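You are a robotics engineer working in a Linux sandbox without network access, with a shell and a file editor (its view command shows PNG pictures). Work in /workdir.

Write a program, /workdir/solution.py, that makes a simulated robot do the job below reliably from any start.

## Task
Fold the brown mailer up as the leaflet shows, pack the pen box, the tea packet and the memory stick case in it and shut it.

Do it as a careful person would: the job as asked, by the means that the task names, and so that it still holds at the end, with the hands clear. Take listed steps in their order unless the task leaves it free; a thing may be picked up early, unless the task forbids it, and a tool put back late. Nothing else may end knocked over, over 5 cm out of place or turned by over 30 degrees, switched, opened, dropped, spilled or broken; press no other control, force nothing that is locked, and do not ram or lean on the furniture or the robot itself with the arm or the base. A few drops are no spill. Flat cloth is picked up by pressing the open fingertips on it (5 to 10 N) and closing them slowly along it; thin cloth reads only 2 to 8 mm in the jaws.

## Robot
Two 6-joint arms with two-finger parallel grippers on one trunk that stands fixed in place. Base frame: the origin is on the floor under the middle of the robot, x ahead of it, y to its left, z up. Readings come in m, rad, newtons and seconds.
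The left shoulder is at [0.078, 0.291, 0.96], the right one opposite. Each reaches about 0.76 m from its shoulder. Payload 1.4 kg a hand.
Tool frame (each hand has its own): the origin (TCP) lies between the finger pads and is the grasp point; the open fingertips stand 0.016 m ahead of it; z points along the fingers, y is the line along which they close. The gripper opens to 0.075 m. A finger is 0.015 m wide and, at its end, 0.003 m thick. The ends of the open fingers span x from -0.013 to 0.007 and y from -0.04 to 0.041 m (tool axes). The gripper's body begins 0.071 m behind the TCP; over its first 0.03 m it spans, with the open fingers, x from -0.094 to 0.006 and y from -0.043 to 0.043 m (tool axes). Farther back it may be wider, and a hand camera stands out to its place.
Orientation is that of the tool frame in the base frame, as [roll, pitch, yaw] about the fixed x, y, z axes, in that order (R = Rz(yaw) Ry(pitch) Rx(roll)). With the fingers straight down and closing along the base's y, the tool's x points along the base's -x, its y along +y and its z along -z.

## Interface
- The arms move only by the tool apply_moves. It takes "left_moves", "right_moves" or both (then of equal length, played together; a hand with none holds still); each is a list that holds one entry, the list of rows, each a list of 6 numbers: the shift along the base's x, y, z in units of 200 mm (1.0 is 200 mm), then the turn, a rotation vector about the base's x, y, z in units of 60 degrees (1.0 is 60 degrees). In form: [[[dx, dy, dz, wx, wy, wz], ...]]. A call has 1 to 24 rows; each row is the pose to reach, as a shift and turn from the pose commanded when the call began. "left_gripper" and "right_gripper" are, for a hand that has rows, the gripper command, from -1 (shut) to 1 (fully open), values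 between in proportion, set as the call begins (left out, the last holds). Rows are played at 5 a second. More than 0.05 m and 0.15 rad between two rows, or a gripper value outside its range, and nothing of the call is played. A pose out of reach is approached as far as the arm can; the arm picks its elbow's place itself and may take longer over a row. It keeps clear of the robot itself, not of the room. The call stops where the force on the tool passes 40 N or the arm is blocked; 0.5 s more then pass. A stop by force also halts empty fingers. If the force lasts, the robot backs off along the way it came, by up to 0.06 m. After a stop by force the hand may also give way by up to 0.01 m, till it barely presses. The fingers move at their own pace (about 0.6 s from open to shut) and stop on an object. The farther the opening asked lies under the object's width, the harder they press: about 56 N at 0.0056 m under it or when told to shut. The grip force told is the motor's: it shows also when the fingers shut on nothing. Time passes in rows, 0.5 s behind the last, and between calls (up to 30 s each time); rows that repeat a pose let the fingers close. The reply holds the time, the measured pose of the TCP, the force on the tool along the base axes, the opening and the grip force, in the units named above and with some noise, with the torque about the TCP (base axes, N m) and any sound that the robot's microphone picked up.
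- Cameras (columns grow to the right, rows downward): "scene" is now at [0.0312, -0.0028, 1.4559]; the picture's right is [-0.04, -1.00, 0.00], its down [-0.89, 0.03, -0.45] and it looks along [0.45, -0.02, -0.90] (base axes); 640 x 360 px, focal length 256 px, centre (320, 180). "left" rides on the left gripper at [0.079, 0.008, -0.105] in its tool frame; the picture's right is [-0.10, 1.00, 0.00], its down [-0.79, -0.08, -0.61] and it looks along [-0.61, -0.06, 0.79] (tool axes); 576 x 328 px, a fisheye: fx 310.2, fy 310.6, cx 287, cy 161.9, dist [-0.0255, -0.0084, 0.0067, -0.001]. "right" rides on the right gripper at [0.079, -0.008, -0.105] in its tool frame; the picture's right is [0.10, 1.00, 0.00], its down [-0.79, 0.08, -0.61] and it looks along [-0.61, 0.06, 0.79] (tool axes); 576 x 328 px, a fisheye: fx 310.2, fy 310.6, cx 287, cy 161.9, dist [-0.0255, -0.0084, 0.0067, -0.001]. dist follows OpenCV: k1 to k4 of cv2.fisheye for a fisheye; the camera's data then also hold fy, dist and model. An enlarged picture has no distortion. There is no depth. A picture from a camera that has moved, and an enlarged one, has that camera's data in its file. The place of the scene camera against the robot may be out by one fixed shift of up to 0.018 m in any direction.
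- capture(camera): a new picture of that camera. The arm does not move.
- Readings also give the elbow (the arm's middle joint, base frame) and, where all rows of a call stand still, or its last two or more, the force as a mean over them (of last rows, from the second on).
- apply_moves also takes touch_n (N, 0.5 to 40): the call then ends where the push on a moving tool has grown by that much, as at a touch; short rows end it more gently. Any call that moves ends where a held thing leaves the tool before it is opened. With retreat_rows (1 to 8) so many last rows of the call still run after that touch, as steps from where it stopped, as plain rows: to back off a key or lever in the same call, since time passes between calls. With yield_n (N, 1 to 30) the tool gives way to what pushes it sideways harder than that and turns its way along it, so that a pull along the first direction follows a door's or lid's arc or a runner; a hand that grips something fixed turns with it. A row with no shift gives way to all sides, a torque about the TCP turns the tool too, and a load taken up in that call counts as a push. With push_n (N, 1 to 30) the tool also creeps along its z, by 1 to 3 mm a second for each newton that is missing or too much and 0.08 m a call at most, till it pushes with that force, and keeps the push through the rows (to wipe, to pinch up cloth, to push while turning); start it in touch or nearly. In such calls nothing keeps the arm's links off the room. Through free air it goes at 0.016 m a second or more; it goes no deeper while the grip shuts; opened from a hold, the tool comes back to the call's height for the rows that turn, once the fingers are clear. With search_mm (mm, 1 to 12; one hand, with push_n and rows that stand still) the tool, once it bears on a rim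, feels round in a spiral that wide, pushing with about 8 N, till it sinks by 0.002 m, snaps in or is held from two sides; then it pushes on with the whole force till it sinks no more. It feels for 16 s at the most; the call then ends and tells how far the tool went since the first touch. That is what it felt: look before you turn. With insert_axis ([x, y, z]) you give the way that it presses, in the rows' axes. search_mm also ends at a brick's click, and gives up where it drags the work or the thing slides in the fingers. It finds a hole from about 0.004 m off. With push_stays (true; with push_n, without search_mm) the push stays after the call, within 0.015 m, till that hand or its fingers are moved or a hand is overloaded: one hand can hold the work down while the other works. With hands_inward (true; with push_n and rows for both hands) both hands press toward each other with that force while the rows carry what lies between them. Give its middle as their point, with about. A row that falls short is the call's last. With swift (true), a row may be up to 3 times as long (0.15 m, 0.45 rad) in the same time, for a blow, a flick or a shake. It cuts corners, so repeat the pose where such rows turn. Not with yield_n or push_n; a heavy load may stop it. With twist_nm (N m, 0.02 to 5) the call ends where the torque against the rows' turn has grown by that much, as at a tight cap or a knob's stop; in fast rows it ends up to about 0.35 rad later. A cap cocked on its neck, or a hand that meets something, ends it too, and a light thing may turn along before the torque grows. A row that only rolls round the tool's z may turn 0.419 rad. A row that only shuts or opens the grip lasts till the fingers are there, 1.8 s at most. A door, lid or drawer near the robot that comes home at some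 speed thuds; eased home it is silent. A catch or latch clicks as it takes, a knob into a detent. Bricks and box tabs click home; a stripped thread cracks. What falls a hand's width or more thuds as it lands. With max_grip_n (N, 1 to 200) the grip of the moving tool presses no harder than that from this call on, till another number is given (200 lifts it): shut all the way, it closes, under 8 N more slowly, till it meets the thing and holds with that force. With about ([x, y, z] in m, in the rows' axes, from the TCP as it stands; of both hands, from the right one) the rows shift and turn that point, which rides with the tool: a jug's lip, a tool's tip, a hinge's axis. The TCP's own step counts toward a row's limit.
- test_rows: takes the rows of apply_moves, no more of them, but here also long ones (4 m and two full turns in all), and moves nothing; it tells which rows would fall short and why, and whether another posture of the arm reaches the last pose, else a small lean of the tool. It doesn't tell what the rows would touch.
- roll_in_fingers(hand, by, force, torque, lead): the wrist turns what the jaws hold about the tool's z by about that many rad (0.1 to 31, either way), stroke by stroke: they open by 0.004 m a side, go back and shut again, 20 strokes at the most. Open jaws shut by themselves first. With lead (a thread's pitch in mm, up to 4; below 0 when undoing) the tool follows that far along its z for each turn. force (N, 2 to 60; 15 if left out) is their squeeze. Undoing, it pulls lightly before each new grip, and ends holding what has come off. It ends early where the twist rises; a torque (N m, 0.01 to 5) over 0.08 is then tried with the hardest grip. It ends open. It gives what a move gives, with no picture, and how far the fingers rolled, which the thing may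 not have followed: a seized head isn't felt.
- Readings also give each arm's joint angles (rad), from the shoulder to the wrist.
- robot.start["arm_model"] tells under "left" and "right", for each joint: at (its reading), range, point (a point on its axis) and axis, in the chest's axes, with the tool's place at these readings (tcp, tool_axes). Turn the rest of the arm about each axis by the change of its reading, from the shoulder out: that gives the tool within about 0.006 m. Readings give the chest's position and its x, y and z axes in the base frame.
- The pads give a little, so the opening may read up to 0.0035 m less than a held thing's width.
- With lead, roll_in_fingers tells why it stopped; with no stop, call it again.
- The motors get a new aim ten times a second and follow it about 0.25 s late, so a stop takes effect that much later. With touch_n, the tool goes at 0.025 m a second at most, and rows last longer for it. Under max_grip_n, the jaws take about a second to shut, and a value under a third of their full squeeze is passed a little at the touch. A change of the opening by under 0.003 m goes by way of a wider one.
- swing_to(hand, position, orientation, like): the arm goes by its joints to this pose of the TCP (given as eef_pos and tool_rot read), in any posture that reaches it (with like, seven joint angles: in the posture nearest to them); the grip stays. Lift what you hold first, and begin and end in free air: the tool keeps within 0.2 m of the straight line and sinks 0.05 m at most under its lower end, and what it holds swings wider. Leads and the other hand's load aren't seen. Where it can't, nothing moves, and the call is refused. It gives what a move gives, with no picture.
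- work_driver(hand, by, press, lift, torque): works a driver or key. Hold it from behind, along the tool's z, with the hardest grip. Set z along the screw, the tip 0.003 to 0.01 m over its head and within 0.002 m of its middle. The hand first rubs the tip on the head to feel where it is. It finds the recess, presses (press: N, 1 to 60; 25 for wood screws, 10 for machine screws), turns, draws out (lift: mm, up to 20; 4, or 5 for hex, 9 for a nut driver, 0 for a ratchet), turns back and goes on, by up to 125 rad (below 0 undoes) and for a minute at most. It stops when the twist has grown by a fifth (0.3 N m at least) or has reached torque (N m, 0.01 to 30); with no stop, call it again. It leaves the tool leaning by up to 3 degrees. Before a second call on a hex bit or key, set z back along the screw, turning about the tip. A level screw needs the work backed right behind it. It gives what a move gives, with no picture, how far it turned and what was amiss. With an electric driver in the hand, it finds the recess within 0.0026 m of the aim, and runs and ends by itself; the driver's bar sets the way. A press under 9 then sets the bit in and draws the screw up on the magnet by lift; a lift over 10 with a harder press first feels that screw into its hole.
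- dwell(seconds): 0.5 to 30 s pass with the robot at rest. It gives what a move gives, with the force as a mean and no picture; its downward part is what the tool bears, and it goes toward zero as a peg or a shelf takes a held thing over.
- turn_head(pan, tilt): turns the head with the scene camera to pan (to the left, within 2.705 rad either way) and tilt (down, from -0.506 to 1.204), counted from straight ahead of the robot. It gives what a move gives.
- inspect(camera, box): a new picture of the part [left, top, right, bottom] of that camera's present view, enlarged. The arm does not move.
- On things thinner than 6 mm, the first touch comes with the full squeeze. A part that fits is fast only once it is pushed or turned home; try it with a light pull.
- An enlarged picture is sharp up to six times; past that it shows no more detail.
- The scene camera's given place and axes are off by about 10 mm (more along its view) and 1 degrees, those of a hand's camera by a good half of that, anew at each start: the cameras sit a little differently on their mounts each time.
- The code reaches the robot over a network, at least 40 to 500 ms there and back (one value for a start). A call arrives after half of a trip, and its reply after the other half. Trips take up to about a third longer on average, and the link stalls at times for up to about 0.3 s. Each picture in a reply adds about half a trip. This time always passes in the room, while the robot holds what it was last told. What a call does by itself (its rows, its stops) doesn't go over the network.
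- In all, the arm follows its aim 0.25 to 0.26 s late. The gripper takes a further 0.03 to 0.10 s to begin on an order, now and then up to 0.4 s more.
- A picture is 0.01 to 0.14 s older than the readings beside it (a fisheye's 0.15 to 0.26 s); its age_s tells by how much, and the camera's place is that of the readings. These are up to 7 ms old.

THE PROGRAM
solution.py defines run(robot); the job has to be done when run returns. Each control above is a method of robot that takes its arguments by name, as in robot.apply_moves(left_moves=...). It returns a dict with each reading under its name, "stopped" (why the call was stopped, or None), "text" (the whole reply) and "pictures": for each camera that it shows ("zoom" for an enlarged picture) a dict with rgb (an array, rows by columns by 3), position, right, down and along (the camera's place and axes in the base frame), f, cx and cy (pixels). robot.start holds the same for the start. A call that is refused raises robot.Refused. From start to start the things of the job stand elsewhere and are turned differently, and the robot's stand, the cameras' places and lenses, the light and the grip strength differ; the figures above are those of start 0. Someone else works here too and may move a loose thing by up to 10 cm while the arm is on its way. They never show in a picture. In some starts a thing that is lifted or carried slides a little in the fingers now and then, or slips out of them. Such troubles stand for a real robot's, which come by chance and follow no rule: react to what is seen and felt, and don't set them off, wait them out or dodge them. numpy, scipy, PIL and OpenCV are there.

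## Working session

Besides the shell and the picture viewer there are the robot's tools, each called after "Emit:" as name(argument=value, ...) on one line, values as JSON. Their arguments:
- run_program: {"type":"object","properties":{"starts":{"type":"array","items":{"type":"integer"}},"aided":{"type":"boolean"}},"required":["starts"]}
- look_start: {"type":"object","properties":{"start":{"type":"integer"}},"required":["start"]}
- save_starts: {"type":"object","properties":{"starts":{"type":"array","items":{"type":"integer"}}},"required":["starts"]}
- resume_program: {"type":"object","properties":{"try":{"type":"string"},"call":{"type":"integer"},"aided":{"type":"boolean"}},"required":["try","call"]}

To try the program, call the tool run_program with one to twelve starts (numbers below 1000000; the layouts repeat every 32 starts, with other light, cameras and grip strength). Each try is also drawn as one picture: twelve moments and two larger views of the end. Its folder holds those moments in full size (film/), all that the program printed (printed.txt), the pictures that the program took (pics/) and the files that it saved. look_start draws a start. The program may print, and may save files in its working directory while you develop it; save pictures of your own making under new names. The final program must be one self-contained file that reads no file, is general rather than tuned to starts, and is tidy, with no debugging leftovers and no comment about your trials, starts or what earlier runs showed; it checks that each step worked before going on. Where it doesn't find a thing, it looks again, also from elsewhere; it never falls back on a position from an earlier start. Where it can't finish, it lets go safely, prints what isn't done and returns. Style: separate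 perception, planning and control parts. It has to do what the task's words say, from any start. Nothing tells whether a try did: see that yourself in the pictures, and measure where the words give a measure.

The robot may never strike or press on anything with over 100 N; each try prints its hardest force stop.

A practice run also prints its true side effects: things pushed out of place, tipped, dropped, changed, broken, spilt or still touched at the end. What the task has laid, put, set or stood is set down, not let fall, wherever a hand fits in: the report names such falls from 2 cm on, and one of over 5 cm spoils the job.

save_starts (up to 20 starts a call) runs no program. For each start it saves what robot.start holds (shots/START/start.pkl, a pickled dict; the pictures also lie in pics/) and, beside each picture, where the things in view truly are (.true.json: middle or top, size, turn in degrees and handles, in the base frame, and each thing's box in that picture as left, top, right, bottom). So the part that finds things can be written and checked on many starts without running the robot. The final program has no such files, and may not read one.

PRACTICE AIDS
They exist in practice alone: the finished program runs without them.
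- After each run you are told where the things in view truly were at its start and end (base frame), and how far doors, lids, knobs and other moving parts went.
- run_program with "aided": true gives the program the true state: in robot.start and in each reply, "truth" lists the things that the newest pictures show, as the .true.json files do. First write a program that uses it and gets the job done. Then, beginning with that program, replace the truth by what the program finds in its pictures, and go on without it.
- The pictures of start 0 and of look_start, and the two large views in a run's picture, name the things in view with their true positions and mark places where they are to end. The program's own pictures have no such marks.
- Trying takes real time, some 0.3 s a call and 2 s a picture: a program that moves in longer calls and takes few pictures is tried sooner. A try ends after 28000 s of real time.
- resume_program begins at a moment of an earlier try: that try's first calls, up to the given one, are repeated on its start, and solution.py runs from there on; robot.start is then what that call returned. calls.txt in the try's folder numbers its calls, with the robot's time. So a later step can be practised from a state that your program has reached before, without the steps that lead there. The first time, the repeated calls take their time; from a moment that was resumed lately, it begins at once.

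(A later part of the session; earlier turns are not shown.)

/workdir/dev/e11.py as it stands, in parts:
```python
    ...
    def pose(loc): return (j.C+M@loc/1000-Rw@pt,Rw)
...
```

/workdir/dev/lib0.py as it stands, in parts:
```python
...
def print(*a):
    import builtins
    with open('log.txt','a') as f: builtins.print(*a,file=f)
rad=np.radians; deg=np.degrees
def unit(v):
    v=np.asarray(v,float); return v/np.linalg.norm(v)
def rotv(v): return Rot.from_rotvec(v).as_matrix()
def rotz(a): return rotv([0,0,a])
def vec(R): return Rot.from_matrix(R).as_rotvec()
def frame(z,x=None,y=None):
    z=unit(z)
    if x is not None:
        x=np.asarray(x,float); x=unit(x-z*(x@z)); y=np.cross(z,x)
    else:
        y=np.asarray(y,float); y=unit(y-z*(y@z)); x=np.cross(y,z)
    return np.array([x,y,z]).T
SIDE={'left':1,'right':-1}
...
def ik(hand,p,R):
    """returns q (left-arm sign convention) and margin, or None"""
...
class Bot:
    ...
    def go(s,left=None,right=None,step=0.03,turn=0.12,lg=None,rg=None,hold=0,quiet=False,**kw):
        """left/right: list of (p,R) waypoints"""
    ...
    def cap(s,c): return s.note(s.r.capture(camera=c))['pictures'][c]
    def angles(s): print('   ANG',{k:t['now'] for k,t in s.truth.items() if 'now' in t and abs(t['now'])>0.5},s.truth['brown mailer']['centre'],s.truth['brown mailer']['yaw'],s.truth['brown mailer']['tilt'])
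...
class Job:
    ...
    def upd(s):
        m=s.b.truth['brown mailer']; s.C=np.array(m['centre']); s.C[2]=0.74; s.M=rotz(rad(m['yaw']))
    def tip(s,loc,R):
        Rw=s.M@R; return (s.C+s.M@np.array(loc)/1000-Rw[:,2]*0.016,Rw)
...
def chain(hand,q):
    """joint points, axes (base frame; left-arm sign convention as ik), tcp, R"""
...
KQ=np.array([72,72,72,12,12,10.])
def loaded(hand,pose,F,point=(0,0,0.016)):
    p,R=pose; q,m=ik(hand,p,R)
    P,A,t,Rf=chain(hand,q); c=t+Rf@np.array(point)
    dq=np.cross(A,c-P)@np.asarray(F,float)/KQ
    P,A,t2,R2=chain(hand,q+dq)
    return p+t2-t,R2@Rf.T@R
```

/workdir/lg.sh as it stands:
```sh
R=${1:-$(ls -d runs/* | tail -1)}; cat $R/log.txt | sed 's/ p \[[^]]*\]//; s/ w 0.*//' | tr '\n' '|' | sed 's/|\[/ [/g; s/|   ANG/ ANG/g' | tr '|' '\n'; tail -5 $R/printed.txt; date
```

```bash
cd /workdir; cat > dev/geom.py <<'E'
import sys; sys.path.insert(0,'/workdir/dev')
from lib0 import *
from builtins import print
from scipy.spatial import cKDTree
def _box(x0,x1,y0,y1,t0,t1,st=6):
    g=lambda a,b: np.linspace(a,b,max(2,int(abs(b-a)/st)+2))
    P=np.stack(np.meshgrid(g(x0,x1),g(y0,y1),g(t0,t1),indexing='ij'),-1)
    m=np.ones(P.shape[:3],bool); m[1:-1,1:-1,1:-1]=False
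    return P[m]
def _cyl(a,b,r,st=7):
    a=np.array(a,float);b=np.array(b,float); F=frame(b-a,x=[0.3,0.5,0.81]); out=[]
    for t in np.linspace(0,1,int(np.linalg.norm(b-a)/st)+2):
        for rr in ([r] if 0<t<1 else np.linspace(r/3,r,3)):
            an=np.linspace(0,2*np.pi,int(2*np.pi*rr/st)+3)[:-1]
            out.append(a+(b-a)*t+rr*(np.outer(np.cos(an),F[:,0])+np.outer(np.sin(an),F[:,1])))
    return np.vstack(out)
_cache={}
def hand_parts(hand,w):
    """w opening in mm; parts in tool frame, mm"""
    key=(hand,round(w))
    if key in _cache: return _cache[key]
    parts={}
    for s,n in ((1,'f+'),(-1,'f-')):
        pts=[]
        for t in list(np.arange(0,30,2.))+list(np.arange(30,88,4.)):
            th=2+0.17*t if t<29 else 7+0.37*(t-29); x0=max(-7-0.93*t,-94)
            pts.append(_box(x0,6,s*w/2,s*(w/2+th),t,t,3 if t<30 else 5))
        parts[n]=np.unique(np.vstack(pts),axis=0)
    parts['base']=np.vstack([_box(-94,6,s*w/2,s*(w/2+30),87,103) for s in (1,-1)])
    parts['rail']=_box(-80,-10,-43-w/2*0.6,43+w/2*0.6,95,132)
    parts['motor']=_cyl((-44,0,132),(-44,0,215),33)
    c=8*SIDE[hand]
    parts['cam']=_box(62,98,c-17,c+17,112,155)
    parts['stick']=_box(-11,79,-5,5,145,155)
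    for k in parts: parts[k]=parts[k]*[1,1,-1]+[0,0,16]
    _cache[key]=parts
    return parts
def arm_parts(hand,p,R,w):
    out={k:p+v@R.T/1000 for k,v in hand_parts(hand,w).items()}
    q,m=ik(hand,p,R)
    if q is not None:
        P,A,t,_=chain(hand,q)
        out['l4']=_cyl(P[4]*1000,P[3]*1000,33,10)/1000
        out['j4']=_cyl((P[3]-A[3]*0.04)*1000,(P[3]+A[3]*0.04)*1000,33,10)/1000
        e=unit(P[3]-P[2]); out['fore']=_cyl(P[3]*1000,(P[3]-0.2*e)*1000,35,12)/1000
    return out
def gap(A,B):
    best=(1,None,None)
    for kb,vb in B.items():
        T=cKDTree(vb)
        for ka,va in A.items():
            d=T.query(va,distance_upper_bound=best[0])[0].min()
            if d<best[0]: best=(d,ka,kb)
    return best
E
cat > dev/fitclear.py <<'E'
from geom import *
import re
D=pickle.load(open('/workdir/runs/022_start29/clear.pkl','rb'))
res={}
for d in D:
    t=d['text']
    m=re.search(r'row (\d): the arm would meet the (other arm|robot.s body); short by ([\d.]+) m and ([\d.]+)',t)
    if d['kind']=='arm':
        L=arm_parts('left',*d['L'],d['w'][0]*1000)
        if m and m[1]=='2' and m[2]=='other arm':
            p=d['B']+unit(d['A']-d['B'])*float(m[3])
            g=gap(L,arm_parts('right',p,d['R'],d['w'][1]*1000)); res.setdefault((g[1],g[2]),[]).append((round(g[0]*1000),int(d['w'][0]>.03),int(d['w'][1]>.03)))
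        elif 'every' in t:
            g=gap(L,arm_parts('right',d['B'],d['R'],d['w'][1]*1000)); res.setdefault('free',[]).append((round(g[0]*1000),g[1],g[2]))
    elif m and m[1]=='2' and m[2]!='other arm':
        p=d['B']+unit(d['A']-d['B'])*float(m[3]); P=arm_parts('right',p,d['R'],0)
        al=[(v[i],k) for k,v in P.items() if k not in('fore',) for i in range(len(v))]
        pts=np.array([a[0] for a in al]); dd=np.hypot(np.maximum(pts[:,0]-0.15,0),np.maximum(np.abs(pts[:,2]-0.885)-0.015,0)); i=dd.argmin()
        print('body',np.round(p,3),al[i][1],np.round(pts[i],3),round(dd[i]*1000))
for k,v in res.items(): print(k,sorted(v))
E
cd dev; python3 fitclear.py
```

```text
body [ 0.224 -0.229  0.795] rail [ 0.15  -0.169  0.875] 0
body [ 0.305 -0.105  0.759] motor [ 0.148 -0.092  0.873] 0
body [ 0.191 -0.017  0.813] cam [0.113 0.    0.898] 0
body [ 0.224 -0.105  0.808] rail [ 0.148 -0.072  0.9  ] 0
body [ 0.212 -0.248  0.796] rail [ 0.165 -0.147  0.893] 15
body [ 0.177 -0.056  0.765] cam [ 0.159 -0.174  0.861] 13
body [0.219 0.009 0.796] cam [0.123 0.031 0.874] 0
body [ 0.191 -0.215  0.756] rail [ 0.171 -0.263  0.868] 21
body [ 0.218 -0.161  0.796] cam [ 0.137 -0.144  0.878] 0
body [ 0.292 -0.149  0.76 ] cam [ 0.16  -0.19   0.859] 15
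body [ 0.221 -0.008  0.781] rail [0.152 0.028 0.873] 2
body [ 0.224 -0.182  0.775] rail [ 0.158 -0.177  0.875] 8
body [ 0.229 -0.132  0.803] rail [ 0.149 -0.092  0.89 ] 0
body [ 0.291 -0.015  0.804] motor [ 0.149 -0.046  0.899] 0
body [ 0.261 -0.236  0.763] motor [ 0.15  -0.131  0.899] 0
body [ 0.277 -0.091  0.781] cam [ 0.157 -0.17   0.873] 7
body [ 0.226 -0.126  0.814] rail [ 0.149 -0.084  0.899] 0
body [ 0.305 -0.188  0.775] cam [ 0.164 -0.162  0.869] 14
body [ 0.281 -0.062  0.769] motor [ 0.149 -0.003  0.88 ] 0
body [ 0.182 -0.237  0.775] cam [ 0.147 -0.254  0.884] 0
body [ 0.165 -0.179  0.782] cam [ 0.145 -0.188  0.897] 0
body [ 0.243 -0.018  0.769] cam [ 0.15  -0.098  0.876] 0
body [ 0.307 -0.015  0.803] cam [ 0.156 -0.014  0.885] 6
body [ 0.202 -0.2    0.788] cam [ 0.125 -0.231  0.871] 0
body [ 0.171 -0.032  0.785] cam [ 0.117 -0.038  0.889] 0
body [ 0.223 -0.24   0.808] cam [ 0.151 -0.267  0.9  ] 1
body [ 0.196 -0.041  0.779] cam [ 0.148 -0.046  0.886] 0
body [ 0.195 -0.213  0.817] cam [ 0.116 -0.19   0.897] 0
body [0.203 0.001 0.788] cam [0.124 0.021 0.872] 0
body [0.179 0.025 0.815] cam [ 0.079 -0.006  0.904] 4
body [ 0.311 -0.044  0.791] cam [ 0.17  -0.091  0.847] 30
body [ 0.18  -0.25   0.783] cam [ 0.149 -0.255  0.892] 0
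body [ 0.3   -0.226  0.799] cam [ 0.169 -0.164  0.857] 23
body [ 0.194 -0.061  0.816] base [ 0.15  -0.079  0.883] 0
body [ 0.168 -0.071  0.76 ] cam [ 0.141 -0.14   0.874] 0
body [ 0.2   -0.142  0.773] rail [ 0.167 -0.069  0.863] 19
body [ 0.178 -0.245  0.788] rail [ 0.168 -0.203  0.867] 18
body [ 0.277 -0.007  0.791] rail [ 0.16 -0.05  0.87] 10
body [ 0.256 -0.25   0.778] rail [ 0.168 -0.172  0.867] 18
body [0.203 0.027 0.818] f+ [0.144 0.082 0.899] 0
body [ 0.188 -0.093  0.766] cam [ 0.131 -0.151  0.874] 0
body [ 0.303 -0.007  0.806] cam [ 0.165 -0.076  0.856] 21
body [ 0.236 -0.11   0.82 ] cam [ 0.15  -0.235  0.874] 0
body [ 0.171 -0.033  0.8  ] cam [ 0.15  -0.083  0.904] 4
body [ 0.176 -0.155  0.79 ] cam [ 0.147 -0.24   0.873] 0
body [ 0.177 -0.22   0.803] cam [ 0.152 -0.179  0.907] 7
body [0.231 0.035 0.817] base [0.148 0.096 0.898] 0
body [ 0.246 -0.095  0.814] rail [ 0.15  -0.029  0.894] 0
body [0.269 0.02  0.773] cam [ 0.164 -0.077  0.866] 15
body [ 0.197 -0.173  0.801] rail [ 0.162 -0.181  0.898] 12
free [(0, 'cam', 'base'), (0, 'cam', 'rail'), (0, 'f+', 'f+'), (0, 'f+', 'f+'), (0, 'f+', 'f+'), (0, 'f-', 'f+'), (0, 'f-', 'f+'), (0, 'f-', 'f+'), (0, 'f-', 'f+'), (0, 'f-', 'f-'), (0, 'f-', 'f-'), (0, 'f-', 'f-'), (0, 'f-', 'f-'), (0, 'f-', 'rail'), (0, 'rail', 'f+'), (0, 'rail', 'rail'), (1, 'base', 'f+'), (1, 'base', 'rail'), (1, 'cam', 'base'), (1, 'cam', 'f+'), (1, 'f+', 'f-'), (1, 'f-', 'base'), (1, 'f-', 'f+'), (1, 'f-', 'f+'), (1, 'f-', 'f-'), (1, 'rail', 'f+'), (2, 'rail', 'rail'), (3, 'f-', 'f-'), (7, 'f-', 'f+'), (13, 'f-', 'f+'), (17, 'rail', 'f+'), (18, 'f-', 'f+'), (21, 'f-', 'f+')]
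('rail', 'rail') [(3, 1, 0), (4, 0, 1), (5, 0, 0), (5, 0, 0), (6, 0, 0), (9, 0, 0), (12, 0, 0), (20, 0, 0), (31, 0, 0), (40, 0, 0)]
('f-', 'f+') [(0, 0, 0), (0, 0, 1), (0, 0, 1), (0, 1, 0), (0, 1, 0), (0, 1, 0), (0, 1, 1), (0, 1, 1)]
('base', 'f+') [(0, 0, 0), (0, 0, 1), (0, 0, 1), (0, 1, 0), (0, 1, 0), (0, 1, 1), (1, 0, 1), (2, 0, 1)]
('rail', 'motor') [(2, 0, 0), (7, 0, 0)]
('f-', 'rail') [(0, 0, 1), (0, 0, 1), (0, 1, 1), (1, 1, 0), (1, 1, 0), (1, 1, 0), (1, 1, 0), (1, 1, 1), (2, 1, 1), (39, 0, 1)]
('f-', 'f-') [(0, 1, 0), (1, 0, 1)]
('f+', 'f+') [(0, 0, 1), (0, 0, 1), (0, 0, 1), (0, 0, 1), (0, 0, 1), (0, 0, 1), (0, 0, 1), (1, 0, 1)]
('rail', 'stick') [(12, 0, 1)]
('rail', 'cam') [(1, 0, 1), (4, 0, 1)]
('f+', 'rail') [(0, 0, 1), (2, 0, 1)]
('f-', 'base') [(0, 0, 1), (0, 1, 0), (0, 1, 0), (0, 1, 0), (1, 0, 0), (2, 0, 1), (2, 1, 0)]
('base', 'rail') [(0, 0, 1), (0, 1, 1), (7, 0, 1), (26, 0, 1), (30, 0, 1)]
('motor', 'f+') [(0, 0, 1)]
('rail', 'base') [(0, 0, 1), (0, 1, 1), (1, 0, 1), (2, 0, 0)]
('base', 'cam') [(0, 1, 1), (1, 0, 0), (1, 0, 1)]
('cam', 'motor') [(0, 0, 0), (1, 0, 0), (1, 0, 0)]
('cam', 'base') [(1, 0, 0)]
('cam', 'f+') [(0, 0, 0)]
('stick', 'stick') [(2, 0, 0)]
('cam', 'stick') [(8, 0, 0), (10, 0, 0)]
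('cam', 'rail') [(1, 0, 0)]
('f-', 'cam') [(0, 0, 1)]
('base', 'base') [(0, 0, 1), (1, 1, 1), (2, 0, 1), (10, 1, 0)]
('base', 'f-') [(0, 0, 1), (2, 0, 1)]
('rail', 'f+') [(1, 0, 1), (1, 1, 1)]
('motor', 'cam') [(1, 0, 1), (1, 0, 1)]
('f+', 'base') [(1, 0, 1)]
('f-', 'stick') [(0, 1, 0)]
('base', 'motor') [(2, 1, 1), (15, 1, 1)]
```

```bash
cd /workdir/dev; cat > fitclear2.py <<'E'
from geom import *
import re
from scipy.optimize import least_squares
D=pickle.load(open('/workdir/runs/022_start29/clear.pkl','rb'))
S=[];Fr=[];Bd=[]
for d in D:
    m=re.search(r'row (\d): the arm would meet the (other arm|robot.s body); short by ([\d.]+) m and ([\d.]+)',d['text'])
    if m and m[1]=='2': p=d['B']+unit(d['A']-d['B'])*float(m[3])
    if d['kind']=='arm':
        if m and m[1]=='2' and m[2]=='other arm': S.append((d['L'],(p,d['R']),d['w']))
        elif 'every' in d['text']: Fr.append((d['L'],(d['B'],d['R']),d['w']))
    elif m and m[1]=='2' and m[2]!='other arm': Bd.append((p,d['R']))
def sph(x,pose):
    t,h,r,xr,t1,r2,cx,ct,cr=x
    a=[(xr,y,16-t,r) for y in np.linspace(-h,h,7)]+[(-44,0,16-tt,r2) for tt in np.linspace(t1,200,6)]+[(cx,0,16-ct,cr)]
    a=np.array(a); return pose[0]*1000+a[:,:3]@pose[1].T,a[:,3]
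def dist(x,L,R):
    a,ra=sph(x,L);b,rb=sph(x,R); return (np.linalg.norm(a[:,None]-b[None],axis=2)-ra[:,None]-rb[None]).min()
f=lambda x:np.array([dist(x,L,R) for L,R,w in S]+[min(0,dist(x,L,R)) for L,R,w in Fr])
r=least_squares(f,[110,20,35,-44,130,35,79,125,15],loss='soft_l1',f_scale=4); print(r.x,np.round(np.sort(f(r.x))))
def g(y):
    out=[]
    for P in Bd:
        a,ra=sph(r.x,P); out.append((np.hypot(np.maximum(a[:,0]-y[0],0),np.maximum(np.abs(a[:,2]-y[1])-y[2],0))-ra).min())
    return np.array(out)
r2=least_squares(g,[150,885,15],loss='soft_l1',f_scale=4); print(r2.x,np.round(np.sort(g(r2.x))))
E
python3 fitclear2.py
```

```text
[165.8799   0.      64.3078 -41.5724 305.7463  57.5125 114.2074 167.1684 -14.9159] [-44. -15. -14. -13. -12. -11. -11. -11. -10. -10. -10. -10.  -9.  -9.  -9.  -8.  -8.  -8.  -7.  -7.  -7.  -6.  -6.  -6.  -5.  -5.  -5.  -5.  -5.  -4.  -4.
  -4.  -4.  -3.  -3.  -3.  -3.  -3.  -3.  -3.  -2.  -2.  -2.  -2.  -2.  -2.  -1.  -1.  -1.  -1.  -1.  -0.  -0.  -0.  -0.   0.   0.   0.   0.   0.   0.   0.
   0.   0.   0.   0.   0.   0.   0.   0.   0.   0.   0.   0.   0.   0.   0.   0.   0.   0.   0.   0.   0.   0.   0.   1.   1.   1.   1.   2.   2.   2.   2.
   3.   3.   3.   3.   3.   4.   4.   4.   4.   4.   5.   5.   6.   7.   7.   7.   8.   9.  10.  10.  10.  10.  11.  12.  12.  14.  15.  15.  17.  18.  19.
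  20.  23.  24.  28.  31.  34.]
[168.2088 621.2141 266.0888] [-53. -45. -37. -37. -33. -19. -19. -15.  -9.  -8.  -7.  -6.  -6.  -6.  -6.  -6.  -4.  -3.  -2.  -1.   1.   1.   2.   2.   3.   4.   7.   8.   9.  10.  11.
  12.  13.  13.  15.  15.  15.  15.  15.  15.  15.  15.  15.  15.  17.  18.  19.  24.  25.  31.]
```

```bash
cd /workdir; cat > dev/e13.py <<'E'
def run(robot):
    b=Bot(robot); j=Job(b); tip=j.tip; M=j.M
    RL=frame([0.6,0,-1],x=[0,-1,0])
    b.go(left=tip([-35,30,40],RL),lg=-1,rg=-1,quiet=True)
    b.go(left=loaded('left',tip([-35,30,4],RL),[0,0,-22]),step=0.01)
    R0=rotv([-rad(5),0,0])@rotv([0,rad(20),0])@rotz(rad(15))@frame([0,0,-1],x=[1,0,0]); R1=frame([-0.4,0.4,-1],x=[1,-0.5,0])
    X=35; pt=np.array([0.006,0,0.016])
    def pose(loc,R): return (j.C+M@np.array(loc)/1000-M@R@pt,M@R)
    def at():
        p,Rr=b.pose('right'); return np.round(M.T@(p+Rr@pt-j.C)*1000,1)
    b.go(right=pose([X,-134,60],R0),quiet=True)
    b.go(right=pose([X,-134,6],R0),quiet=True)
    b.go(right=loaded('right',pose([X,-134,0],R0),[0,0,-3],pt)); z0=at()[2]; print(at())
    b.go(right=loaded('right',pose([X,-124,z0],R0),M@[0,6,-1],pt),step=0.003); y0=at()[1]; print(at())
    L=-54-y0
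    def P(a):
        c,s=np.cos(rad(a)),np.sin(rad(a))
        k=np.clip((a-45)/30,0,1); k2=np.clip((a-30)/70,0,1)
        R=rotv(vec(R1@R0.T)*k2)@R0
        r=L-14*k
        return loaded('right',pose([X,-54-r*c-4*k*s,z0+r*s-4*k*c],R),M@(-6*(1-k)*np.array([0,-c,s])+1.5*np.array([0,s,c])),pt)
    prev=0
    for a in (10,30,45,60,75,90,120,150,165,180):
        b.go(right=[P(t) for t in np.linspace(prev,a,5)[1:]],step=0.005); print(at()); prev=a
        b.cap('right'); b.angles(); now=b.truth['front wall']['now']
        if now<a-25: break
    b.cap('left'); b.cap('scene')
    b.go(right=[P(t) for t in np.linspace(prev,70,8)[1:]],step=0.01)
    b.go(right=tip([X,-110,110],R1))
    b.cap('right'); b.angles()
E
cat dev/lib0.py dev/e13.py > solution.py
```

```text
(no output)
```

Emit:
run_program(starts=[29], aided=true)

```text
start 29: the program ran to its end; ended at 25 s after 15 calls; force stops 0; side effects: mailer is still touched; picture: runs/023_start29/film.png
truly, at the start (base frame, m): brown mailer middle [0.448, 0.111, 0.741], turned -100.0 degrees; pen box middle [0.336, -0.317, 0.748], turned -100.0 degrees; brown mailer inside top [0.452, 0.11, 0.743], turned -100.0 degrees; tea packet middle [0.444, -0.365, 0.748], turned -54.0 degrees; memory stick case middle [0.576, -0.372, 0.748], turned 43.0 degrees; brown mailer right front ear middle [0.341, 0.011, 0.741], turned to -0.0 degrees (shut 90.0, open 0.0); brown mailer front wall middle [0.36, 0.126, 0.741], turned to 0.0 degrees (shut 90.0, open 0.0); brown mailer right outer wall middle [0.425, -0.018, 0.741], turned to -0.0 degrees (shut 90.0, open 0.0); brown mailer right wall top middle [0.419, -0.057, 0.741], turned to 0.0 degrees (shut 90.0, open 0.0); brown mailer right inner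 wall middle [0.412, -0.094, 0.741], turned to 0.0 degrees (shut 90.0, open 0.0); brown mailer left front ear middle [0.381, 0.241, 0.741], turned to -0.0 degrees (shut 90.0, open 0.0); brown mailer right back ear middle [0.515, -0.019, 0.741], turned to 0.0 degrees (shut 90.0, open 0.0); brown mailer back wall middle [0.536, 0.096, 0.741], turned to -0.0 degrees (shut 90.0, open 0.0); brown mailer left outer wall middle [0.47, 0.241, 0.741], turned to -0.0 degrees (shut 90.0, open 0.0); brown mailer left wall top middle [0.477, 0.279, 0.741], turned to 0.0 degrees (shut 90.0, open 0.0); brown mailer left back ear middle [0.554, 0.211, 0.741], turned to 0.0 degrees (shut 90.0, open 0.0)
truly, at the end (base frame, m): brown mailer middle [0.45, 0.109, 0.741], turned -98.0 degrees; pen box middle [0.336, -0.317, 0.748], turned -100.0 degrees; brown mailer inside top [0.454, 0.109, 0.743], turned -98.0 degrees; tea packet middle [0.444, -0.365, 0.748], turned -54.0 degrees; memory stick case middle [0.576, -0.372, 0.748], turned 43.0 degrees; brown mailer left outer wall middle [0.469, 0.24, 0.741], turned to 0.0 degrees (shut 90.0, open 0.0); brown mailer back wall middle [0.539, 0.097, 0.742], turned to 0.1 degrees (shut 90.0, open 0.0); brown mailer left back ear middle [0.554, 0.212, 0.742], turned to 0.0 degrees (shut 90.0, open 0.0); brown mailer left wall top middle [0.474, 0.278, 0.742], turned to -0.0 degrees (shut 90.0, open 0.0); brown mailer front wall middle [0.362, 0.122, 0.742], turned to 0.5 degrees (shut 90.0, open 0.0); brown mailer left front ear middle [0.38, 0.237, 0.742], turned to 0.0 degrees (shut 90.0, open 0.0); brown mailer right front ear middle [0.347, 0.007, 0.742], turned to -0.0 degrees (shut 90.0, open 0.0); brown mailer left inner wall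 middle [0.48, 0.316, 0.742], turned to -0.0 degrees (shut 90.0, open 0.0); brown mailer lid middle [0.626, 0.084, 0.742], turned to -0.1 degrees (shut 90.0, open 0.0); brown mailer left lid wing middle [0.641, 0.194, 0.742], turned to 0.0 degrees (shut 90.0, open 0.0); brown mailer right back ear middle [0.521, -0.018, 0.742], turned to 0.0 degrees (shut 90.0, open 0.0)
truly, parts that move: brown mailer right front ear turns from 90 (shut) to 0 (open) degrees: -0 at the start, -0 to -0 on the way, -0 at the end; brown mailer front wall turns from 90 (shut) to 0 (open) degrees: 0 at the start, 0 to 4.5 on the way, 0.5 at the end; brown mailer right outer wall turns from 90 (shut) to 0 (open) degrees: -0 at the start, -0 to 0.3 on the way, 0.3 at the end; brown mailer right wall top turns from 90 (shut) to 0 (open) degrees: 0 at the start, 0 to 0 on the way, -0 at the end; brown mailer right inner wall turns from 90 (shut) to 0 (open) degrees: 0 at the start, 0 to 0 on the way, 0 at the end; brown mailer left front ear turns from 90 (shut) to 0 (open) degrees: -0 at the start, -0 to -0 on the way, 0 at the end; brown mailer right back ear turns from 90 (shut) to 0 (open) degrees: 0 at the start, 0 to 0 on the way, 0 at the end; brown mailer back wall turns from 90 (shut) to 0 (open) degrees: -0 at the start, -0 to 0.1 on the way, 0.1 at the end
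```

```bash
cd /workdir; sh lg.sh
```

```text
   5.8 l err [ 20.4 -21.5  73.3] [-7.5 -1.7  2.3] F [-0.1, 0.2, 21.6]
  12.9 r err [ 5.3  7.8 13.4] [ 1.3 -1.1 -0.4] F [0.2, -0.5, 6.9] [  35.9 -133.7    2.1]
  17.3 r err [-34.6   2.   -5. ] [-0.7  6.4  1.7] F [-6.5, -0.9, 1.3] [  38.  -121.3    2.2]
  19.3 r err [-39.5  -2.3 -16.3] [-1.5  7.9  1.7] F [-7.9, -0.5, -0.9] [  39.3 -118.9    8.8] ANG {'front wall': 4.5} [0.449, 0.111, 0.741] -99.0 0
  20.8 r err [-2.3 -0.5 -3.1] [-0.1  0.7  0. ] F [-2.2, -3.6, 0.1] [ 37.3 -76.8  34.5] ANG {} [0.45, 0.109, 0.741] -98.0 0
  23.2 r err [-0.8 -1.5 -3.1] [-0.3  0.3  0.4] F [2.0, 3.1, -0.6]
  24.4 r err [-0.5  2.  -3.7] [ 0.2 -0.1  0.4] F [0.2, -1.2, -0.9] ANG {} [0.45, 0.109, 0.741] -98.0 0
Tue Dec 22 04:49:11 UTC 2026
```

```bash
cd /workdir; sh lg.sh runs/017_start9 | head -16
```

```text
  31.8 r err [-0.  -5.  -2.4] [-0.7  0.3 -0.2] F [0.2, -1.0, -1.5] [125.9 -89.6  22.1] ANG 45 39.9 27.4
  36.2 r err [-1.1 -7.3 -4.8] [-1.1  0.5 -0.3] F [0.7, -2.4, -0.2] [121.6 -90.5  26.2] ANG 60 46.6 27.3
  40.5 r err [-1.3 -7.2 -3.4] [-1.2  0.6 -0.3] F [-1.6, -1.6, 0.6] [113.3 -90.8  32.1] ANG 75 58.7 29.4
  44.9 r err [-2.3 -7.4 -2. ] [-1.2  0.5 -0.2] F [-1.1, -2.1, -0.3] [104.3 -91.7  35.8] ANG 90 71.0 34.2
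  49.3 r err [-1.9 -8.1 -0.3] [-0.9  0.2 -0.3] F [0.2, -0.6, 0.1] [ 92.4 -91.2  36.7] ANG 110 88.4 43.8
  53.6 r err [-0.5 -6.5  0.7] [-0.7  0.3 -0.2] F [-3.1, -3.4, 1.6] [ 79.1 -90.   32.8] ANG 130 110.2 55.5
  58.0 r err [ 0.6 -2.4  3.5] [0.1 0.3 0.1] F [-1.0, -1.8, 0.8] [ 65.7 -89.3  27. ] ANG 150 132.7 68.0
  62.4 r err [-0.6 -0.8  6.8] [0.8 0.2 0.2] F [-1.1, -1.9, 1.9] [ 58.4 -90.6  19.1] ANG 170 150.0 79.9
  66.7 r err [1.9 1.  7.7] [ 1.1 -0.2  0.1] F [-2.0, -1.3, 2.9] [ 54.9 -88.2  11.9] ANG 185 163.9 94.4
  71.1 r err [2.2 1.7 7.1] [ 1.  -0.3 -0. ] F [-1.1, -1.1, 0.8] [ 54.2 -87.9  11.3] ANG 185 165.1 94.3 ANG {'right front ear': 93.4} [0.386, 0.118, 0.742] -95.0 0 ANG {'right front ear': 92.8} [0.386, 0.118, 0.742] -95.0 0 ANG {'right front ear': 92.5} [0.386, 0.118, 0.742] -95.0 0
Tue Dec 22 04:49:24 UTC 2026
```

```bash
cd /workdir; sed -n 18,26p runs/013_start30/calls.txt | cut -c1-200; cat > dev/e14.py <<'E'
def run(robot):
    b=Bot(robot)
    b.go(left=(b.cmd['left'][0]+[0,0,0.06],b.cmd['left'][1]),right=(b.cmd['right'][0]+[0,0,0.06],b.cmd['right'][1]),quiet=True)
    b.cap('left'); b.cap('scene'); j=Job(b); tip=j.tip; M=j.M; b.angles()
    RL=frame([0.6,0,-1],x=[0,-1,0])
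    b.go(left=tip([-35,30,40],RL),lg=-1,rg=-1,quiet=True)
    b.go(left=loaded('left',tip([-35,30,4],RL),[0,0,-22]),step=0.01)
    R0=rotv([0,rad(20),0])@rotz(rad(15))@frame([0,0,-1],x=[1,0,0]); R1=frame([-0.4,0.4,-1],x=[1,-0.5,0])
    X=35; pt=np.array([0.006,0,0.016])
    def pose(loc,R): return (j.C+M@np.array(loc)/1000-M@R@pt,M@R)
    def at():
        p,Rr=b.pose('right'); return np.round(M.T@(p+Rr@pt-j.C)*1000,1)
    b.go(right=pose([X,-140,60],R0),quiet=True)
    b.go(right=pose([X,-140,-12],R0)); z0=-10
    b.go(right=loaded('right',pose([X,-126,z0],R0),M@[0,6,0],pt),step=0.003); y0=at()[1]; print(at())
    L=-54-y0
    def P(a):
        c,s=np.cos(rad(a)),np.sin(rad(a))
        k=np.clip((a-45)/30,0,1); k2=np.clip((a-30)/70,0,1)
        R=rotv(vec(R1@R0.T)*k2)@R0
        r=L-14*k
        return loaded('right',pose([X,-54-r*c-4*k*s,z0*(1-k)+2*k+r*s-4*k*c],R),M@(-6*(1-k)*np.array([0,-c,s])+3*np.array([0,s,c])),pt)
    prev=0
    for a in (5,10,20,30,45,60,75,90,120,135,150,165,180):
        b.go(right=[P(t) for t in np.linspace(prev,a,4)[1:]],step=0.005); print(at()); prev=a
        b.cap('right'); b.angles(); now=b.truth['front wall']['now']
        if now<a-35: break
    b.cap('left'); b.cap('scene')
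    b.go(right=[P(t) for t in np.linspace(prev,70,8)[1:]],step=0.01)
    b.go(right=tip([X,-110,110],R1))
    b.cap('right'); b.angles()
E
cat dev/lib0.py dev/e14.py > solution.py
```

```text
18 16.2 s capture
19 17.2 s apply_moves
20 18.1 s apply_moves
21 18.3 s capture
22 19.5 s apply_moves
23 20.6 s apply_moves
24 24.6 s apply_moves
25 25.5 s apply_moves
26 26.4 s apply_moves
```

Emit:
resume_program(try="013_start30", call=23, aided=true)

```text
start 30: the program ran to its end; ended at 54 s after 25 calls; force stops 0; side effects: mailer is still touched; picture: runs/024_start30/film.png
truly, at the start (base frame, m): brown mailer middle [0.469, 0.092, 0.741], turned -84.0 degrees; pen box middle [0.346, -0.172, 0.748], turned 79.0 degrees; brown mailer inside top [0.473, 0.092, 0.743], turned -84.0 degrees; tea packet middle [0.452, -0.287, 0.748], turned -84.0 degrees; memory stick case middle [0.668, -0.32, 0.748], turned 172.0 degrees; brown mailer front wall middle [0.38, 0.083, 0.741], turned to 0.0 degrees (shut 90.0, open 0.0); brown mailer left front ear middle [0.37, 0.199, 0.741], turned to -0.0 degrees (shut 90.0, open 0.0); brown mailer right inner wall middle [0.489, -0.116, 0.741], turned to 0.0 degrees (shut 90.0, open 0.0); brown mailer right front ear middle [0.392, -0.033, 0.741], turned to -0.0 degrees (shut 90.0, open 0.0); brown mailer right wall top middle [0.485, -0.078, 0.741], turned to 0.0 degrees (shut 90.0, open 0.0); brown mailer right outer wall middle [0.481, -0.039, 0.741], turned to -0.0 degrees (shut 90.0, open 0.0); brown mailer left outer wall middle [0.456, 0.223, 0.741], turned to -0.0 degrees (shut 90.0, open 0.0); brown mailer left wall top middle [0.452, 0.261, 0.741], turned to 0.0 degrees (shut 90.0, open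 0.0); brown mailer left inner wall middle [0.448, 0.299, 0.741], turned to 0.0 degrees (shut 90.0, open 0.0); brown mailer back wall middle [0.558, 0.1, 0.741], turned to -0.0 degrees (shut 90.0, open 0.0); brown mailer left back ear middle [0.545, 0.216, 0.741], turned to 0.0 degrees (shut 90.0, open 0.0)
truly, at the end (base frame, m): brown mailer middle [0.4, 0.068, 0.741], turned -73.0 degrees; pen box middle [0.342, -0.175, 0.748], turned 82.0 degrees; brown mailer inside top [0.404, 0.069, 0.743], turned -73.0 degrees; tea packet middle [0.452, -0.287, 0.748], turned -84.0 degrees; memory stick case middle [0.668, -0.32, 0.748], turned 172.0 degrees; brown mailer left outer wall middle [0.361, 0.194, 0.741], turned to 0.0 degrees (shut 90.0, open 0.0); brown mailer back wall middle [0.485, 0.094, 0.742], turned to 0.1 degrees (shut 90.0, open 0.0); brown mailer left back ear middle [0.45, 0.205, 0.742], turned to 0.0 degrees (shut 90.0, open 0.0); brown mailer left wall top middle [0.35, 0.231, 0.742], turned to 0.0 degrees (shut 90.0, open 0.0); brown mailer front wall middle [0.315, 0.042, 0.744], turned to 4.6 degrees (shut 90.0, open 0.0); brown mailer left front ear middle [0.281, 0.153, 0.744], turned to 0.0 degrees (shut 90.0, open 0.0); brown mailer right front ear middle [0.35, -0.069, 0.744], turned to 0.0 degrees (shut 90.0, open 0.0); brown mailer left inner wall middle [0.339, 0.267, 0.742], turned to -0.0 degrees (shut 90.0, open 0.0); brown mailer left lid wing middle [0.536, 0.226, 0.742], turned to 0.0 degrees (shut 90.0, open 0.0); brown mailer lid middle [0.569, 0.12, 0.742], turned to -0.0 degrees (shut 90.0, open 0.0); brown mailer right back ear middle [0.518, -0.018, 0.742], turned to 0.4 degrees (shut 90.0, open 0.0)
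truly, parts that move: brown mailer front wall turns from 90 (shut) to 0 (open) degrees: 0 at the start, 0 to 20.9 on the way, 4.6 at the end; brown mailer left front ear turns from 90 (shut) to 0 (open) degrees: -0 at the start, -0 to -0 on the way, 0 at the end; brown mailer right inner wall turns from 90 (shut) to 0 (open) degrees: 0 at the start, 0 to 0 on the way, 0 at the end; brown mailer right front ear turns from 90 (shut) to 0 (open) degrees: -0 at the start, -0 to -0 on the way, 0 at the end; brown mailer right wall top turns from 90 (shut) to 0 (open) degrees: 0 at the start, 0 to 0 on the way, 0 at the end; brown mailer right outer wall turns from 90 (shut) to 0 (open) degrees: -0 at the start, -0 to 0.7 on the way, 0.6 at the end; brown mailer left outer wall turns from 90 (shut) to 0 (open) degrees: -0 at the start, -0 to -0 on the way, 0 at the end; brown mailer left wall top turns from 90 (shut) to 0 (open) degrees: 0 at the start, 0 to 0 on the way, 0 at the end
```

```bash
cd /workdir; sh lg.sh
```

```text
   ANG {} [0.389, 0.071, 0.741] -78.0 0
  28.7 l err [ 33.  -30.1  51.7] [-13.1  -3.1   1.3] F [-4.9, 7.3, 33.2]
  34.4 r err [0.9 1.5 2.3] [ 0.  -0.5 -0.3] F [-1.0, 0.5, 1.8]
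  39.1 r err [-33.7 -15.8 -12.4] [-3.6  7.   0.9] F [-5.4, -0.6, 1.9] [  32.4 -120.1   -5.5]
  41.0 r err [-42.4 -24.5 -22.7] [-5.6  9.1  0.7] F [-5.6, -2.5, -1.7] [  34.5 -117.5   -1.6] ANG {'front wall': 3.0} [0.391, 0.07, 0.741] -77.0 0
  42.6 r err [-41.8 -24.9 -23.6] [-5.5  9.1  0.6] F [-5.5, -2.2, -1.3] [  36.2 -116.4    2.2] ANG {'front wall': 5.9, 'right outer wall': 0.6} [0.391, 0.07, 0.741] -77.0 0
  44.2 r err [-39.2 -25.2 -24.2] [-5.4  8.5  0.4] F [-4.5, -2.1, -2.7] [  39.7 -112.     9.9] ANG {'front wall': 11.8, 'right outer wall': 0.6} [0.394, 0.07, 0.741] -76.0 0
  45.9 r err [-35.5 -26.2 -23.7] [-6.   7.6  0.2] F [-5.7, -4.0, -3.5] [  44.5 -106.2   17.2] ANG {'front wall': 15.6, 'right outer wall': 0.6} [0.397, 0.069, 0.741] -74.0 0
  47.6 r err [-34.  -23.  -22.1] [-5.5  7.4  0.8] F [-2.7, 1.0, -2.3] [  47.1 -101.    26.9] ANG {'front wall': 20.9, 'right outer wall': 0.7} [0.399, 0.068, 0.741] -73.0 0
  49.2 r err [-2.2  0.8 -1.3] [-0.   0.3  0.4] F [0.0, 2.2, 0.2] [ 31.  -61.3  54.1] ANG {'front wall': 4.6, 'right outer wall': 0.6} [0.4, 0.068, 0.741] -73.0 0
  52.3 r err [-0.9 -1.  -2.8] [-0.3  0.1  0.3] F [2.7, 2.3, -0.3]
  53.8 r err [ 1.4  1.3 -0.5] [0.1 0.  0.3] F [-0.6, -1.8, -0.4] ANG {'front wall': 4.6, 'right outer wall': 0.6} [0.4, 0.068, 0.741] -73.0 0
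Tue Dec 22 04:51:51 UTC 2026
```

```bash
cd /workdir/dev; cat >> lib0.py <<'E'
def force_of(hand,cmd,meas,point=(0,0,0.016)):
    q1,_=ik(hand,*cmd); q0,_=ik(hand,*meas)
    P,A,t,Rf=chain(hand,q0); J=np.cross(A,t+Rf@np.array(point)-P)
    w=np.array([1,1,1,3,3,3.])
    return np.linalg.lstsq(J*w[:,None],KQ*(q1-q0)*w,rcond=None)[0]
E
cat > t1.py <<'E'
from geom import *
for run,yaw in (('024_start30',-78),('021_start29',-100),('017_start9',-95),('016_start9',-95)):
    print(run)
    rec=pickle.load(open(f'/workdir/runs/{run}/rec.pkl','rb'))
    for cmd,r in rec[-14:]:
        out=[]
        for h in ('left','right'):
            m=(np.array(r[h+'_eef_pos']),Rot.from_euler('xyz',r[h+'_tool_rot']).as_matrix())
            try: out.append(np.round(rotz(rad(yaw)).T@force_of(h,cmd[h],m),1))
            except TypeError: pass
        print(round(r['clock'],1),*out,np.round(-rotz(rad(yaw)).T@r['right_ft_force'],1))
E
python3 t1.py
```

```text
024_start30
21.5 [-2.1 -0.1  6.9] [-0.   0.  -0.1] [-0.3  4.6  2.5]
25.5 [-4.5 -0.5  8.4] [ 0.1  0.  -0. ] [0.2 0.7 1.1]
28.7 [  1.6   0.1 -21.7] [ 0.1  0.  -0. ] [-0.4  1.1  1.2]
33.0 [  1.5   0.1 -21.7] [-0.4 -0.  -1.2] [-2.4  0.8 -1. ]
34.4 [  1.5   0.2 -21.6] [-0.3  0.1 -1.3] [ 0.7  0.9 -1.8]
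39.1 [  1.4   0.1 -21.6] [-0.4  5.7 -1.7] [ 0.5  5.4 -1.9]
41.0 [  1.3   0.1 -21.5] [-0.4  6.4  1. ] [-1.3  6.   1.7]
42.6 [  1.3   0.  -21.4] [-0.3  6.2  1.6] [-1.   5.8  1.3]
44.2 [  1.1  -0.  -21.2] [-0.3  5.5  2.5] [-1.1  4.8  2.7]
45.9 [  0.7  -0.1 -20.7] [-0.9  4.8  2.6] [-2.7  6.4  3.5]
47.6 [  0.6  -0.2 -20.6] [-0.8  4.8  1.9] [1.5 2.4 2.3]
49.2 [  0.5  -0.2 -20.6] [0.4 0.1 0.5] [ 2.2 -0.5 -0.2]
52.3 [  0.5  -0.2 -20.6] [ 0.3 -0.4  1.2] [ 1.7 -3.1  0.3]
53.8 [  0.5  -0.2 -20.6] [ 0.5 -0.6  0.9] [-1.6  1.   0.4]
021_start29
37.0 [  1.5   0.6 -23.4] [ 0.  -1.1  1. ] [ 1.8 -1.3 -4.6]
37.8 [  1.5   0.6 -23.4] [-0.7 -0.8 -3.8] [-1.1  0.3 -7.1]
41.4 [  1.5   0.6 -23.4] [-0.6  5.7 -1.3] [-5.7  7.8 -3.6]
42.8 [  1.5   0.6 -23.4] [-0.3  6.2  0.5] [ 2.2  6.  -2.2]
44.1 [  1.5   0.6 -23.4] [0.7 5.8 3.5] [0.  6.1 0.8]
45.4 [  1.5   0.6 -23.4] [1.1 5.6 4.6] [0.6 6.2 1.8]
47.5 [  1.5   0.6 -23.4] [ 1.8 -2.5  9.4] [-0.   0.2  0.6]
48.4 [  1.5   0.6 -23.4] [-2.8 -1.6 -8.8] [-3.4  0.4  0. ]
49.4 [  1.5   0.6 -23.4] [-0.7 -0.1 -4.3] [-5.2  2.  -4. ]
52.8 [  1.5   0.6 -23.4] [-0.6  5.5 -1.4] [0.9 4.7 0.4]
54.2 [  1.5   0.6 -23.4] [-0.5  6.   0.1] [1.4 5.1 1.6]
55.5 [  1.5   0.6 -23.4] [-0.1  5.8  1. ] [4.  3.3 1.7]
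56.8 [  1.4   0.6 -23.4] [0.2 5.6 2. ] [1.2 4.8 2.7]
58.3 [  1.5   0.6 -23.4] [ 2.  -2.3  8.4] [ 3.4 -1.9  0.4]
017_start9
44.9 [-0.1  0.  -0. ] [-3.1 -0.1 -2.1] [-2.2  0.9  0.3]
46.9 [-0.1  0.  -0. ] [-1.5 -0.4 -1.9] [ 0.5  0.5 -0.9]
49.3 [-0.1  0.  -0. ] [-4.  -0.2 -3.2] [-0.6 -0.3 -0.1]
51.3 [-0.1  0.  -0. ] [-1.2 -0.4 -1.6] [-0.2 -0.7 -1.3]
53.6 [-0.1  0.  -0. ] [-3.6 -0.2 -3.1] [-3.7  2.8 -1.6]
55.6 [-0.1  0.  -0. ] [-1.2 -0.2 -1.3] [ 0.2 -0.5  0.1]
58.0 [-0.1  0.  -0. ] [-2.7 -0.  -3.1] [-1.9  0.8 -0.8]
60.0 [-0.1  0.  -0. ] [-0.1 -0.1  0.3] [ 0.9 -1.   0.5]
62.4 [-0.1  0.  -0. ] [-3.2  0.2 -4.3] [-2.   0.9 -1.9]
64.3 [-0.1  0.  -0. ] [-0.1 -0.2  0.1] [ 1.7 -1.3 -0.1]
66.7 [-0.1  0.  -0. ] [-2.6 -0.  -3.9] [-1.5  1.9 -2.9]
68.7 [-0.1  0.  -0. ] [ 0.7 -0.3  1. ] [ 2.6 -0.2 -0.4]
71.1 [-0.1  0.  -0. ] [-2.  -0.1 -3.3] [-1.2  1.  -0.8]
73.1 [-0.1  0.  -0. ] [ 0.7 -0.4  1. ] [ 1.7 -1.4  0.6]
016_start9
2.2 [ 0.2 -0.1 -0.6] [-0. -0. -0.] [0.2 0.7 0.2]
3.2 [  3.    0.6 -14. ] [-0. -0. -0.] [ 0.  -0.4  0.1]
5.8 [  3.1   0.6 -14.1] [-0.1 -0.2 -0.8] [0.2 0.6 0.8]
6.8 [  3.    0.6 -14.1] [ 0.1 -0.3 -1.2] [-0.   0.5 -1.2]
7.7 [  3.    0.6 -14.1] [ 0.2 -0.3 -5.4] [ 0.1 -0.9 -7.8]
11.3 [  3.    0.6 -14.1] [-5.1 -0.3 -1.4] [-6.3  0.4 -1.8]
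12.9 [  3.    0.6 -14.1] [-5.2 -0.3  0.9] [-4.5 -0.8  0.4]
14.3 [  3.    0.6 -14.1] [-5.2 -0.3  1. ] [-5.2 -0.4 -0.3]
15.7 [  3.    0.6 -14.1] [-5.3 -0.3  0.9] [-5.3 -0.4 -0.1]
17.1 [  3.    0.6 -14.1] [-5.1 -0.3 -0.4] [-6.9  1.4  0. ]
18.5 [  3.    0.6 -14.1] [-5.  -0.3 -1. ] [-2.8 -0.9 -0.4]
19.9 [  3.    0.6 -14.1] [-4.4 -0.5 -2.6] [-6.3  1.2 -2.2]
21.3 [  3.    0.6 -14.1] [-4.2 -0.6 -3. ] [-4.9  0.7 -3.6]
25.9 [  3.    0.6 -14.1] [0.  0.3 1.3] [-2.3  1.5 -0.7]
```

```bash
cd /workdir; cat > dev/e13.py <<'E'
def run(robot):
    b=Bot(robot); j=Job(b); tip=j.tip; M=j.M
    RL=frame([0.65,0,-1],x=[0,-1,0])
    b.go(left=tip([5,-20,40],RL),lg=-1,rg=-1,quiet=True)
    b.go(left=loaded('left',tip([5,-20,4],RL),[0,0,-24]),step=0.01)
    LP=b.pose('left')
    R0=rotv([-rad(3),0,0])@rotv([0,rad(25),0])@rotz(rad(15))@frame([0,0,-1],x=[1,0,0]); R1=frame([-0.45,0.3,-1],x=[1,-0.5,0])
    X=25; pt=np.array([0.006,0,0.016])
    def pose(loc,R): return (j.C+j.M@np.array(loc)/1000-j.M@R@pt,j.M@R)
    def at():
        p,Rr=b.pose('right'); return np.round(j.M.T@(p+Rr@pt-j.C)*1000,1)
    def rep(): b.cap('right'); print(at(),np.round(j.M.T@force_of('right',b.cmd['right'],b.pose('right'),pt),1)); b.angles()
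    b.go(right=pose([X,-134,60],R0),quiet=True)
    b.go(right=pose([X,-134,6],R0),quiet=True)
    b.go(right=loaded('right',pose([X,-134,0],R0),[0,0,-3],pt)); z0=at()[2]; print(at())
    b.go(right=loaded('right',pose([X,-124,z0],R0),M@[0,10,-1],pt),left=loaded('left',LP,M@[0,-5,-24]),step=0.006,quiet=True); y0=at()[1]; rep()
    L=-54-y0
    def P(a):
        c,s=np.cos(rad(a)),np.sin(rad(a))
        N=np.interp(a,[0,25,60],[10,10,4]); T=np.interp(a,[0,10,90],[1.5,3.5,4])
        return loaded('right',pose([X,-54-L*c,z0+L*s],R0),M@(-N*np.array([0,-c,s])+T*np.array([0,s,c])),pt)
    prev=0
    for a in (20,45,70,85):
        b.go(right=[P(t) for t in np.linspace(prev,a,5)],step=0.008,quiet=True); prev=a; rep()
        now=b.truth['front wall']['now']
        if now<a-25: return
    b.go(right=[pose([X,-100,60],R0),pose([X,-140,70],R0)],left=[LP,tip([5,-20,30],RL)],quiet=True); rep(); j.upd()
    b.go(left=tip([-30,32,30],RL),quiet=True)
    b.go(left=loaded('left',tip([-30,32,4],RL),[0,0,-24]),step=0.01)
    def P(a,r=58):
        c,s=np.cos(rad(a)),np.sin(rad(a))
        return loaded('right',pose([X,-54-r*c-4*s,2+r*s-4*c],R1),j.M@(np.interp(a,[30,70],[0,4])*np.array([0,s,c])),pt)
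    b.go(right=pose([X,-135,35],R1),quiet=True); prev=30
    for a in (60,90,120,135,150,165,180,190):
        b.go(right=[P(t) for t in np.linspace(prev,a,4)[1:]],step=0.008,quiet=True); prev=a; rep()
    b.cap('left'); b.cap('scene')
    b.go(right=[P(t) for t in np.linspace(prev,50,8)[1:]],step=0.01)
    b.go(right=tip([X,-120,110],R1))
    b.cap('right'); b.angles()
E
cat dev/lib0.py dev/e13.py > solution.py
```

```text
(no output)
```

Emit:
run_program(starts=[29], aided=true)

```text
start 29: the program ran to its end; ended at 20 s after 11 calls; force stops 0; side effects: mailer is still touched; picture: runs/025_start29/film.png
truly, at the start (base frame, m): brown mailer middle [0.448, 0.111, 0.741], turned -100.0 degrees; pen box middle [0.336, -0.317, 0.748], turned -100.0 degrees; brown mailer inside top [0.452, 0.11, 0.743], turned -100.0 degrees; tea packet middle [0.444, -0.365, 0.748], turned -54.0 degrees; memory stick case middle [0.576, -0.372, 0.748], turned 43.0 degrees; brown mailer right front ear middle [0.341, 0.011, 0.741], turned to -0.0 degrees (shut 90.0, open 0.0); brown mailer front wall middle [0.36, 0.126, 0.741], turned to 0.0 degrees (shut 90.0, open 0.0); brown mailer right outer wall middle [0.425, -0.018, 0.741], turned to -0.0 degrees (shut 90.0, open 0.0); brown mailer right wall top middle [0.419, -0.057, 0.741], turned to 0.0 degrees (shut 90.0, open 0.0); brown mailer right inner wall middle [0.412, -0.094, 0.741], turned to 0.0 degrees (shut 90.0, open 0.0); brown mailer left front ear middle [0.381, 0.241, 0.741], turned to -0.0 degrees (shut 90.0, open 0.0); brown mailer right back ear middle [0.515, -0.019, 0.741], turned to 0.0 degrees (shut 90.0, open 0.0); brown mailer back wall middle [0.536, 0.096, 0.741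], turned to -0.0 degrees (shut 90.0, open 0.0); brown mailer left outer wall middle [0.47, 0.241, 0.741], turned to -0.0 degrees (shut 90.0, open 0.0); brown mailer left wall top middle [0.477, 0.279, 0.741], turned to 0.0 degrees (shut 90.0, open 0.0); brown mailer left back ear middle [0.554, 0.211, 0.741], turned to 0.0 degrees (shut 90.0, open 0.0)
truly, at the end (base frame, m): brown mailer middle [0.448, 0.111, 0.741], turned -100.0 degrees; pen box middle [0.336, -0.317, 0.748], turned -100.0 degrees; brown mailer inside top [0.452, 0.11, 0.743], turned -100.0 degrees; tea packet middle [0.444, -0.365, 0.748], turned -54.0 degrees; memory stick case middle [0.576, -0.372, 0.748], turned 43.0 degrees; brown mailer front wall middle [0.36, 0.126, 0.741], turned to 0.0 degrees (shut 90.0, open 0.0); brown mailer right front ear middle [0.341, 0.011, 0.742], turned to 0.0 degrees (shut 90.0, open 0.0); brown mailer left front ear middle [0.381, 0.241, 0.742], turned to 0.0 degrees (shut 90.0, open 0.0); brown mailer left outer wall middle [0.47, 0.241, 0.741], turned to 0.0 degrees (shut 90.0, open 0.0); brown mailer back wall middle [0.536, 0.096, 0.741], turned to -0.0 degrees (shut 90.0, open 0.0); brown mailer right outer wall middle [0.425, -0.019, 0.741], turned to 0.0 degrees (shut 90.0, open 0.0); brown mailer left back ear middle [0.554, 0.211, 0.741], turned to 0.0 degrees (shut 90.0, open 0.0); brown mailer left wall top middle [0.477, 0.279, 0.742], turned to -0.0 degrees (shut 90.0, open 0.0); brown mailer right wall top middle [0.419, -0.057, 0.742], turned to -0.0 degrees (shut 90.0, open 0.0); brown mailer right back ear middle [0.515, -0.019, 0.742], turned to 0.0 degrees (shut 90.0, open 0.0); brown mailer right inner wall middle [0.412, -0.094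, 0.742], turned to -0.0 degrees (shut 90.0, open 0.0)
truly, parts that move: brown mailer right front ear turns from 90 (shut) to 0 (open) degrees: -0 at the start, -0 to -0 on the way, 0 at the end; brown mailer front wall turns from 90 (shut) to 0 (open) degrees: 0 at the start, 0 to 10.9 on the way, 0 at the end; brown mailer right outer wall turns from 90 (shut) to 0 (open) degrees: -0 at the start, -0 to -0 on the way, 0 at the end; brown mailer right wall top turns from 90 (shut) to 0 (open) degrees: 0 at the start, 0 to 0 on the way, -0 at the end; brown mailer right inner wall turns from 90 (shut) to 0 (open) degrees: 0 at the start, 0 to 0 on the way, -0 at the end; brown mailer left front ear turns from 90 (shut) to 0 (open) degrees: -0 at the start, -0 to -0 on the way, 0 at the end; brown mailer right back ear turns from 90 (shut) to 0 (open) degrees: 0 at the start, 0 to 0 on the way, 0 at the end; brown mailer back wall turns from 90 (shut) to 0 (open) degrees: -0 at the start, -0 to -0 on the way, -0 at the end
```

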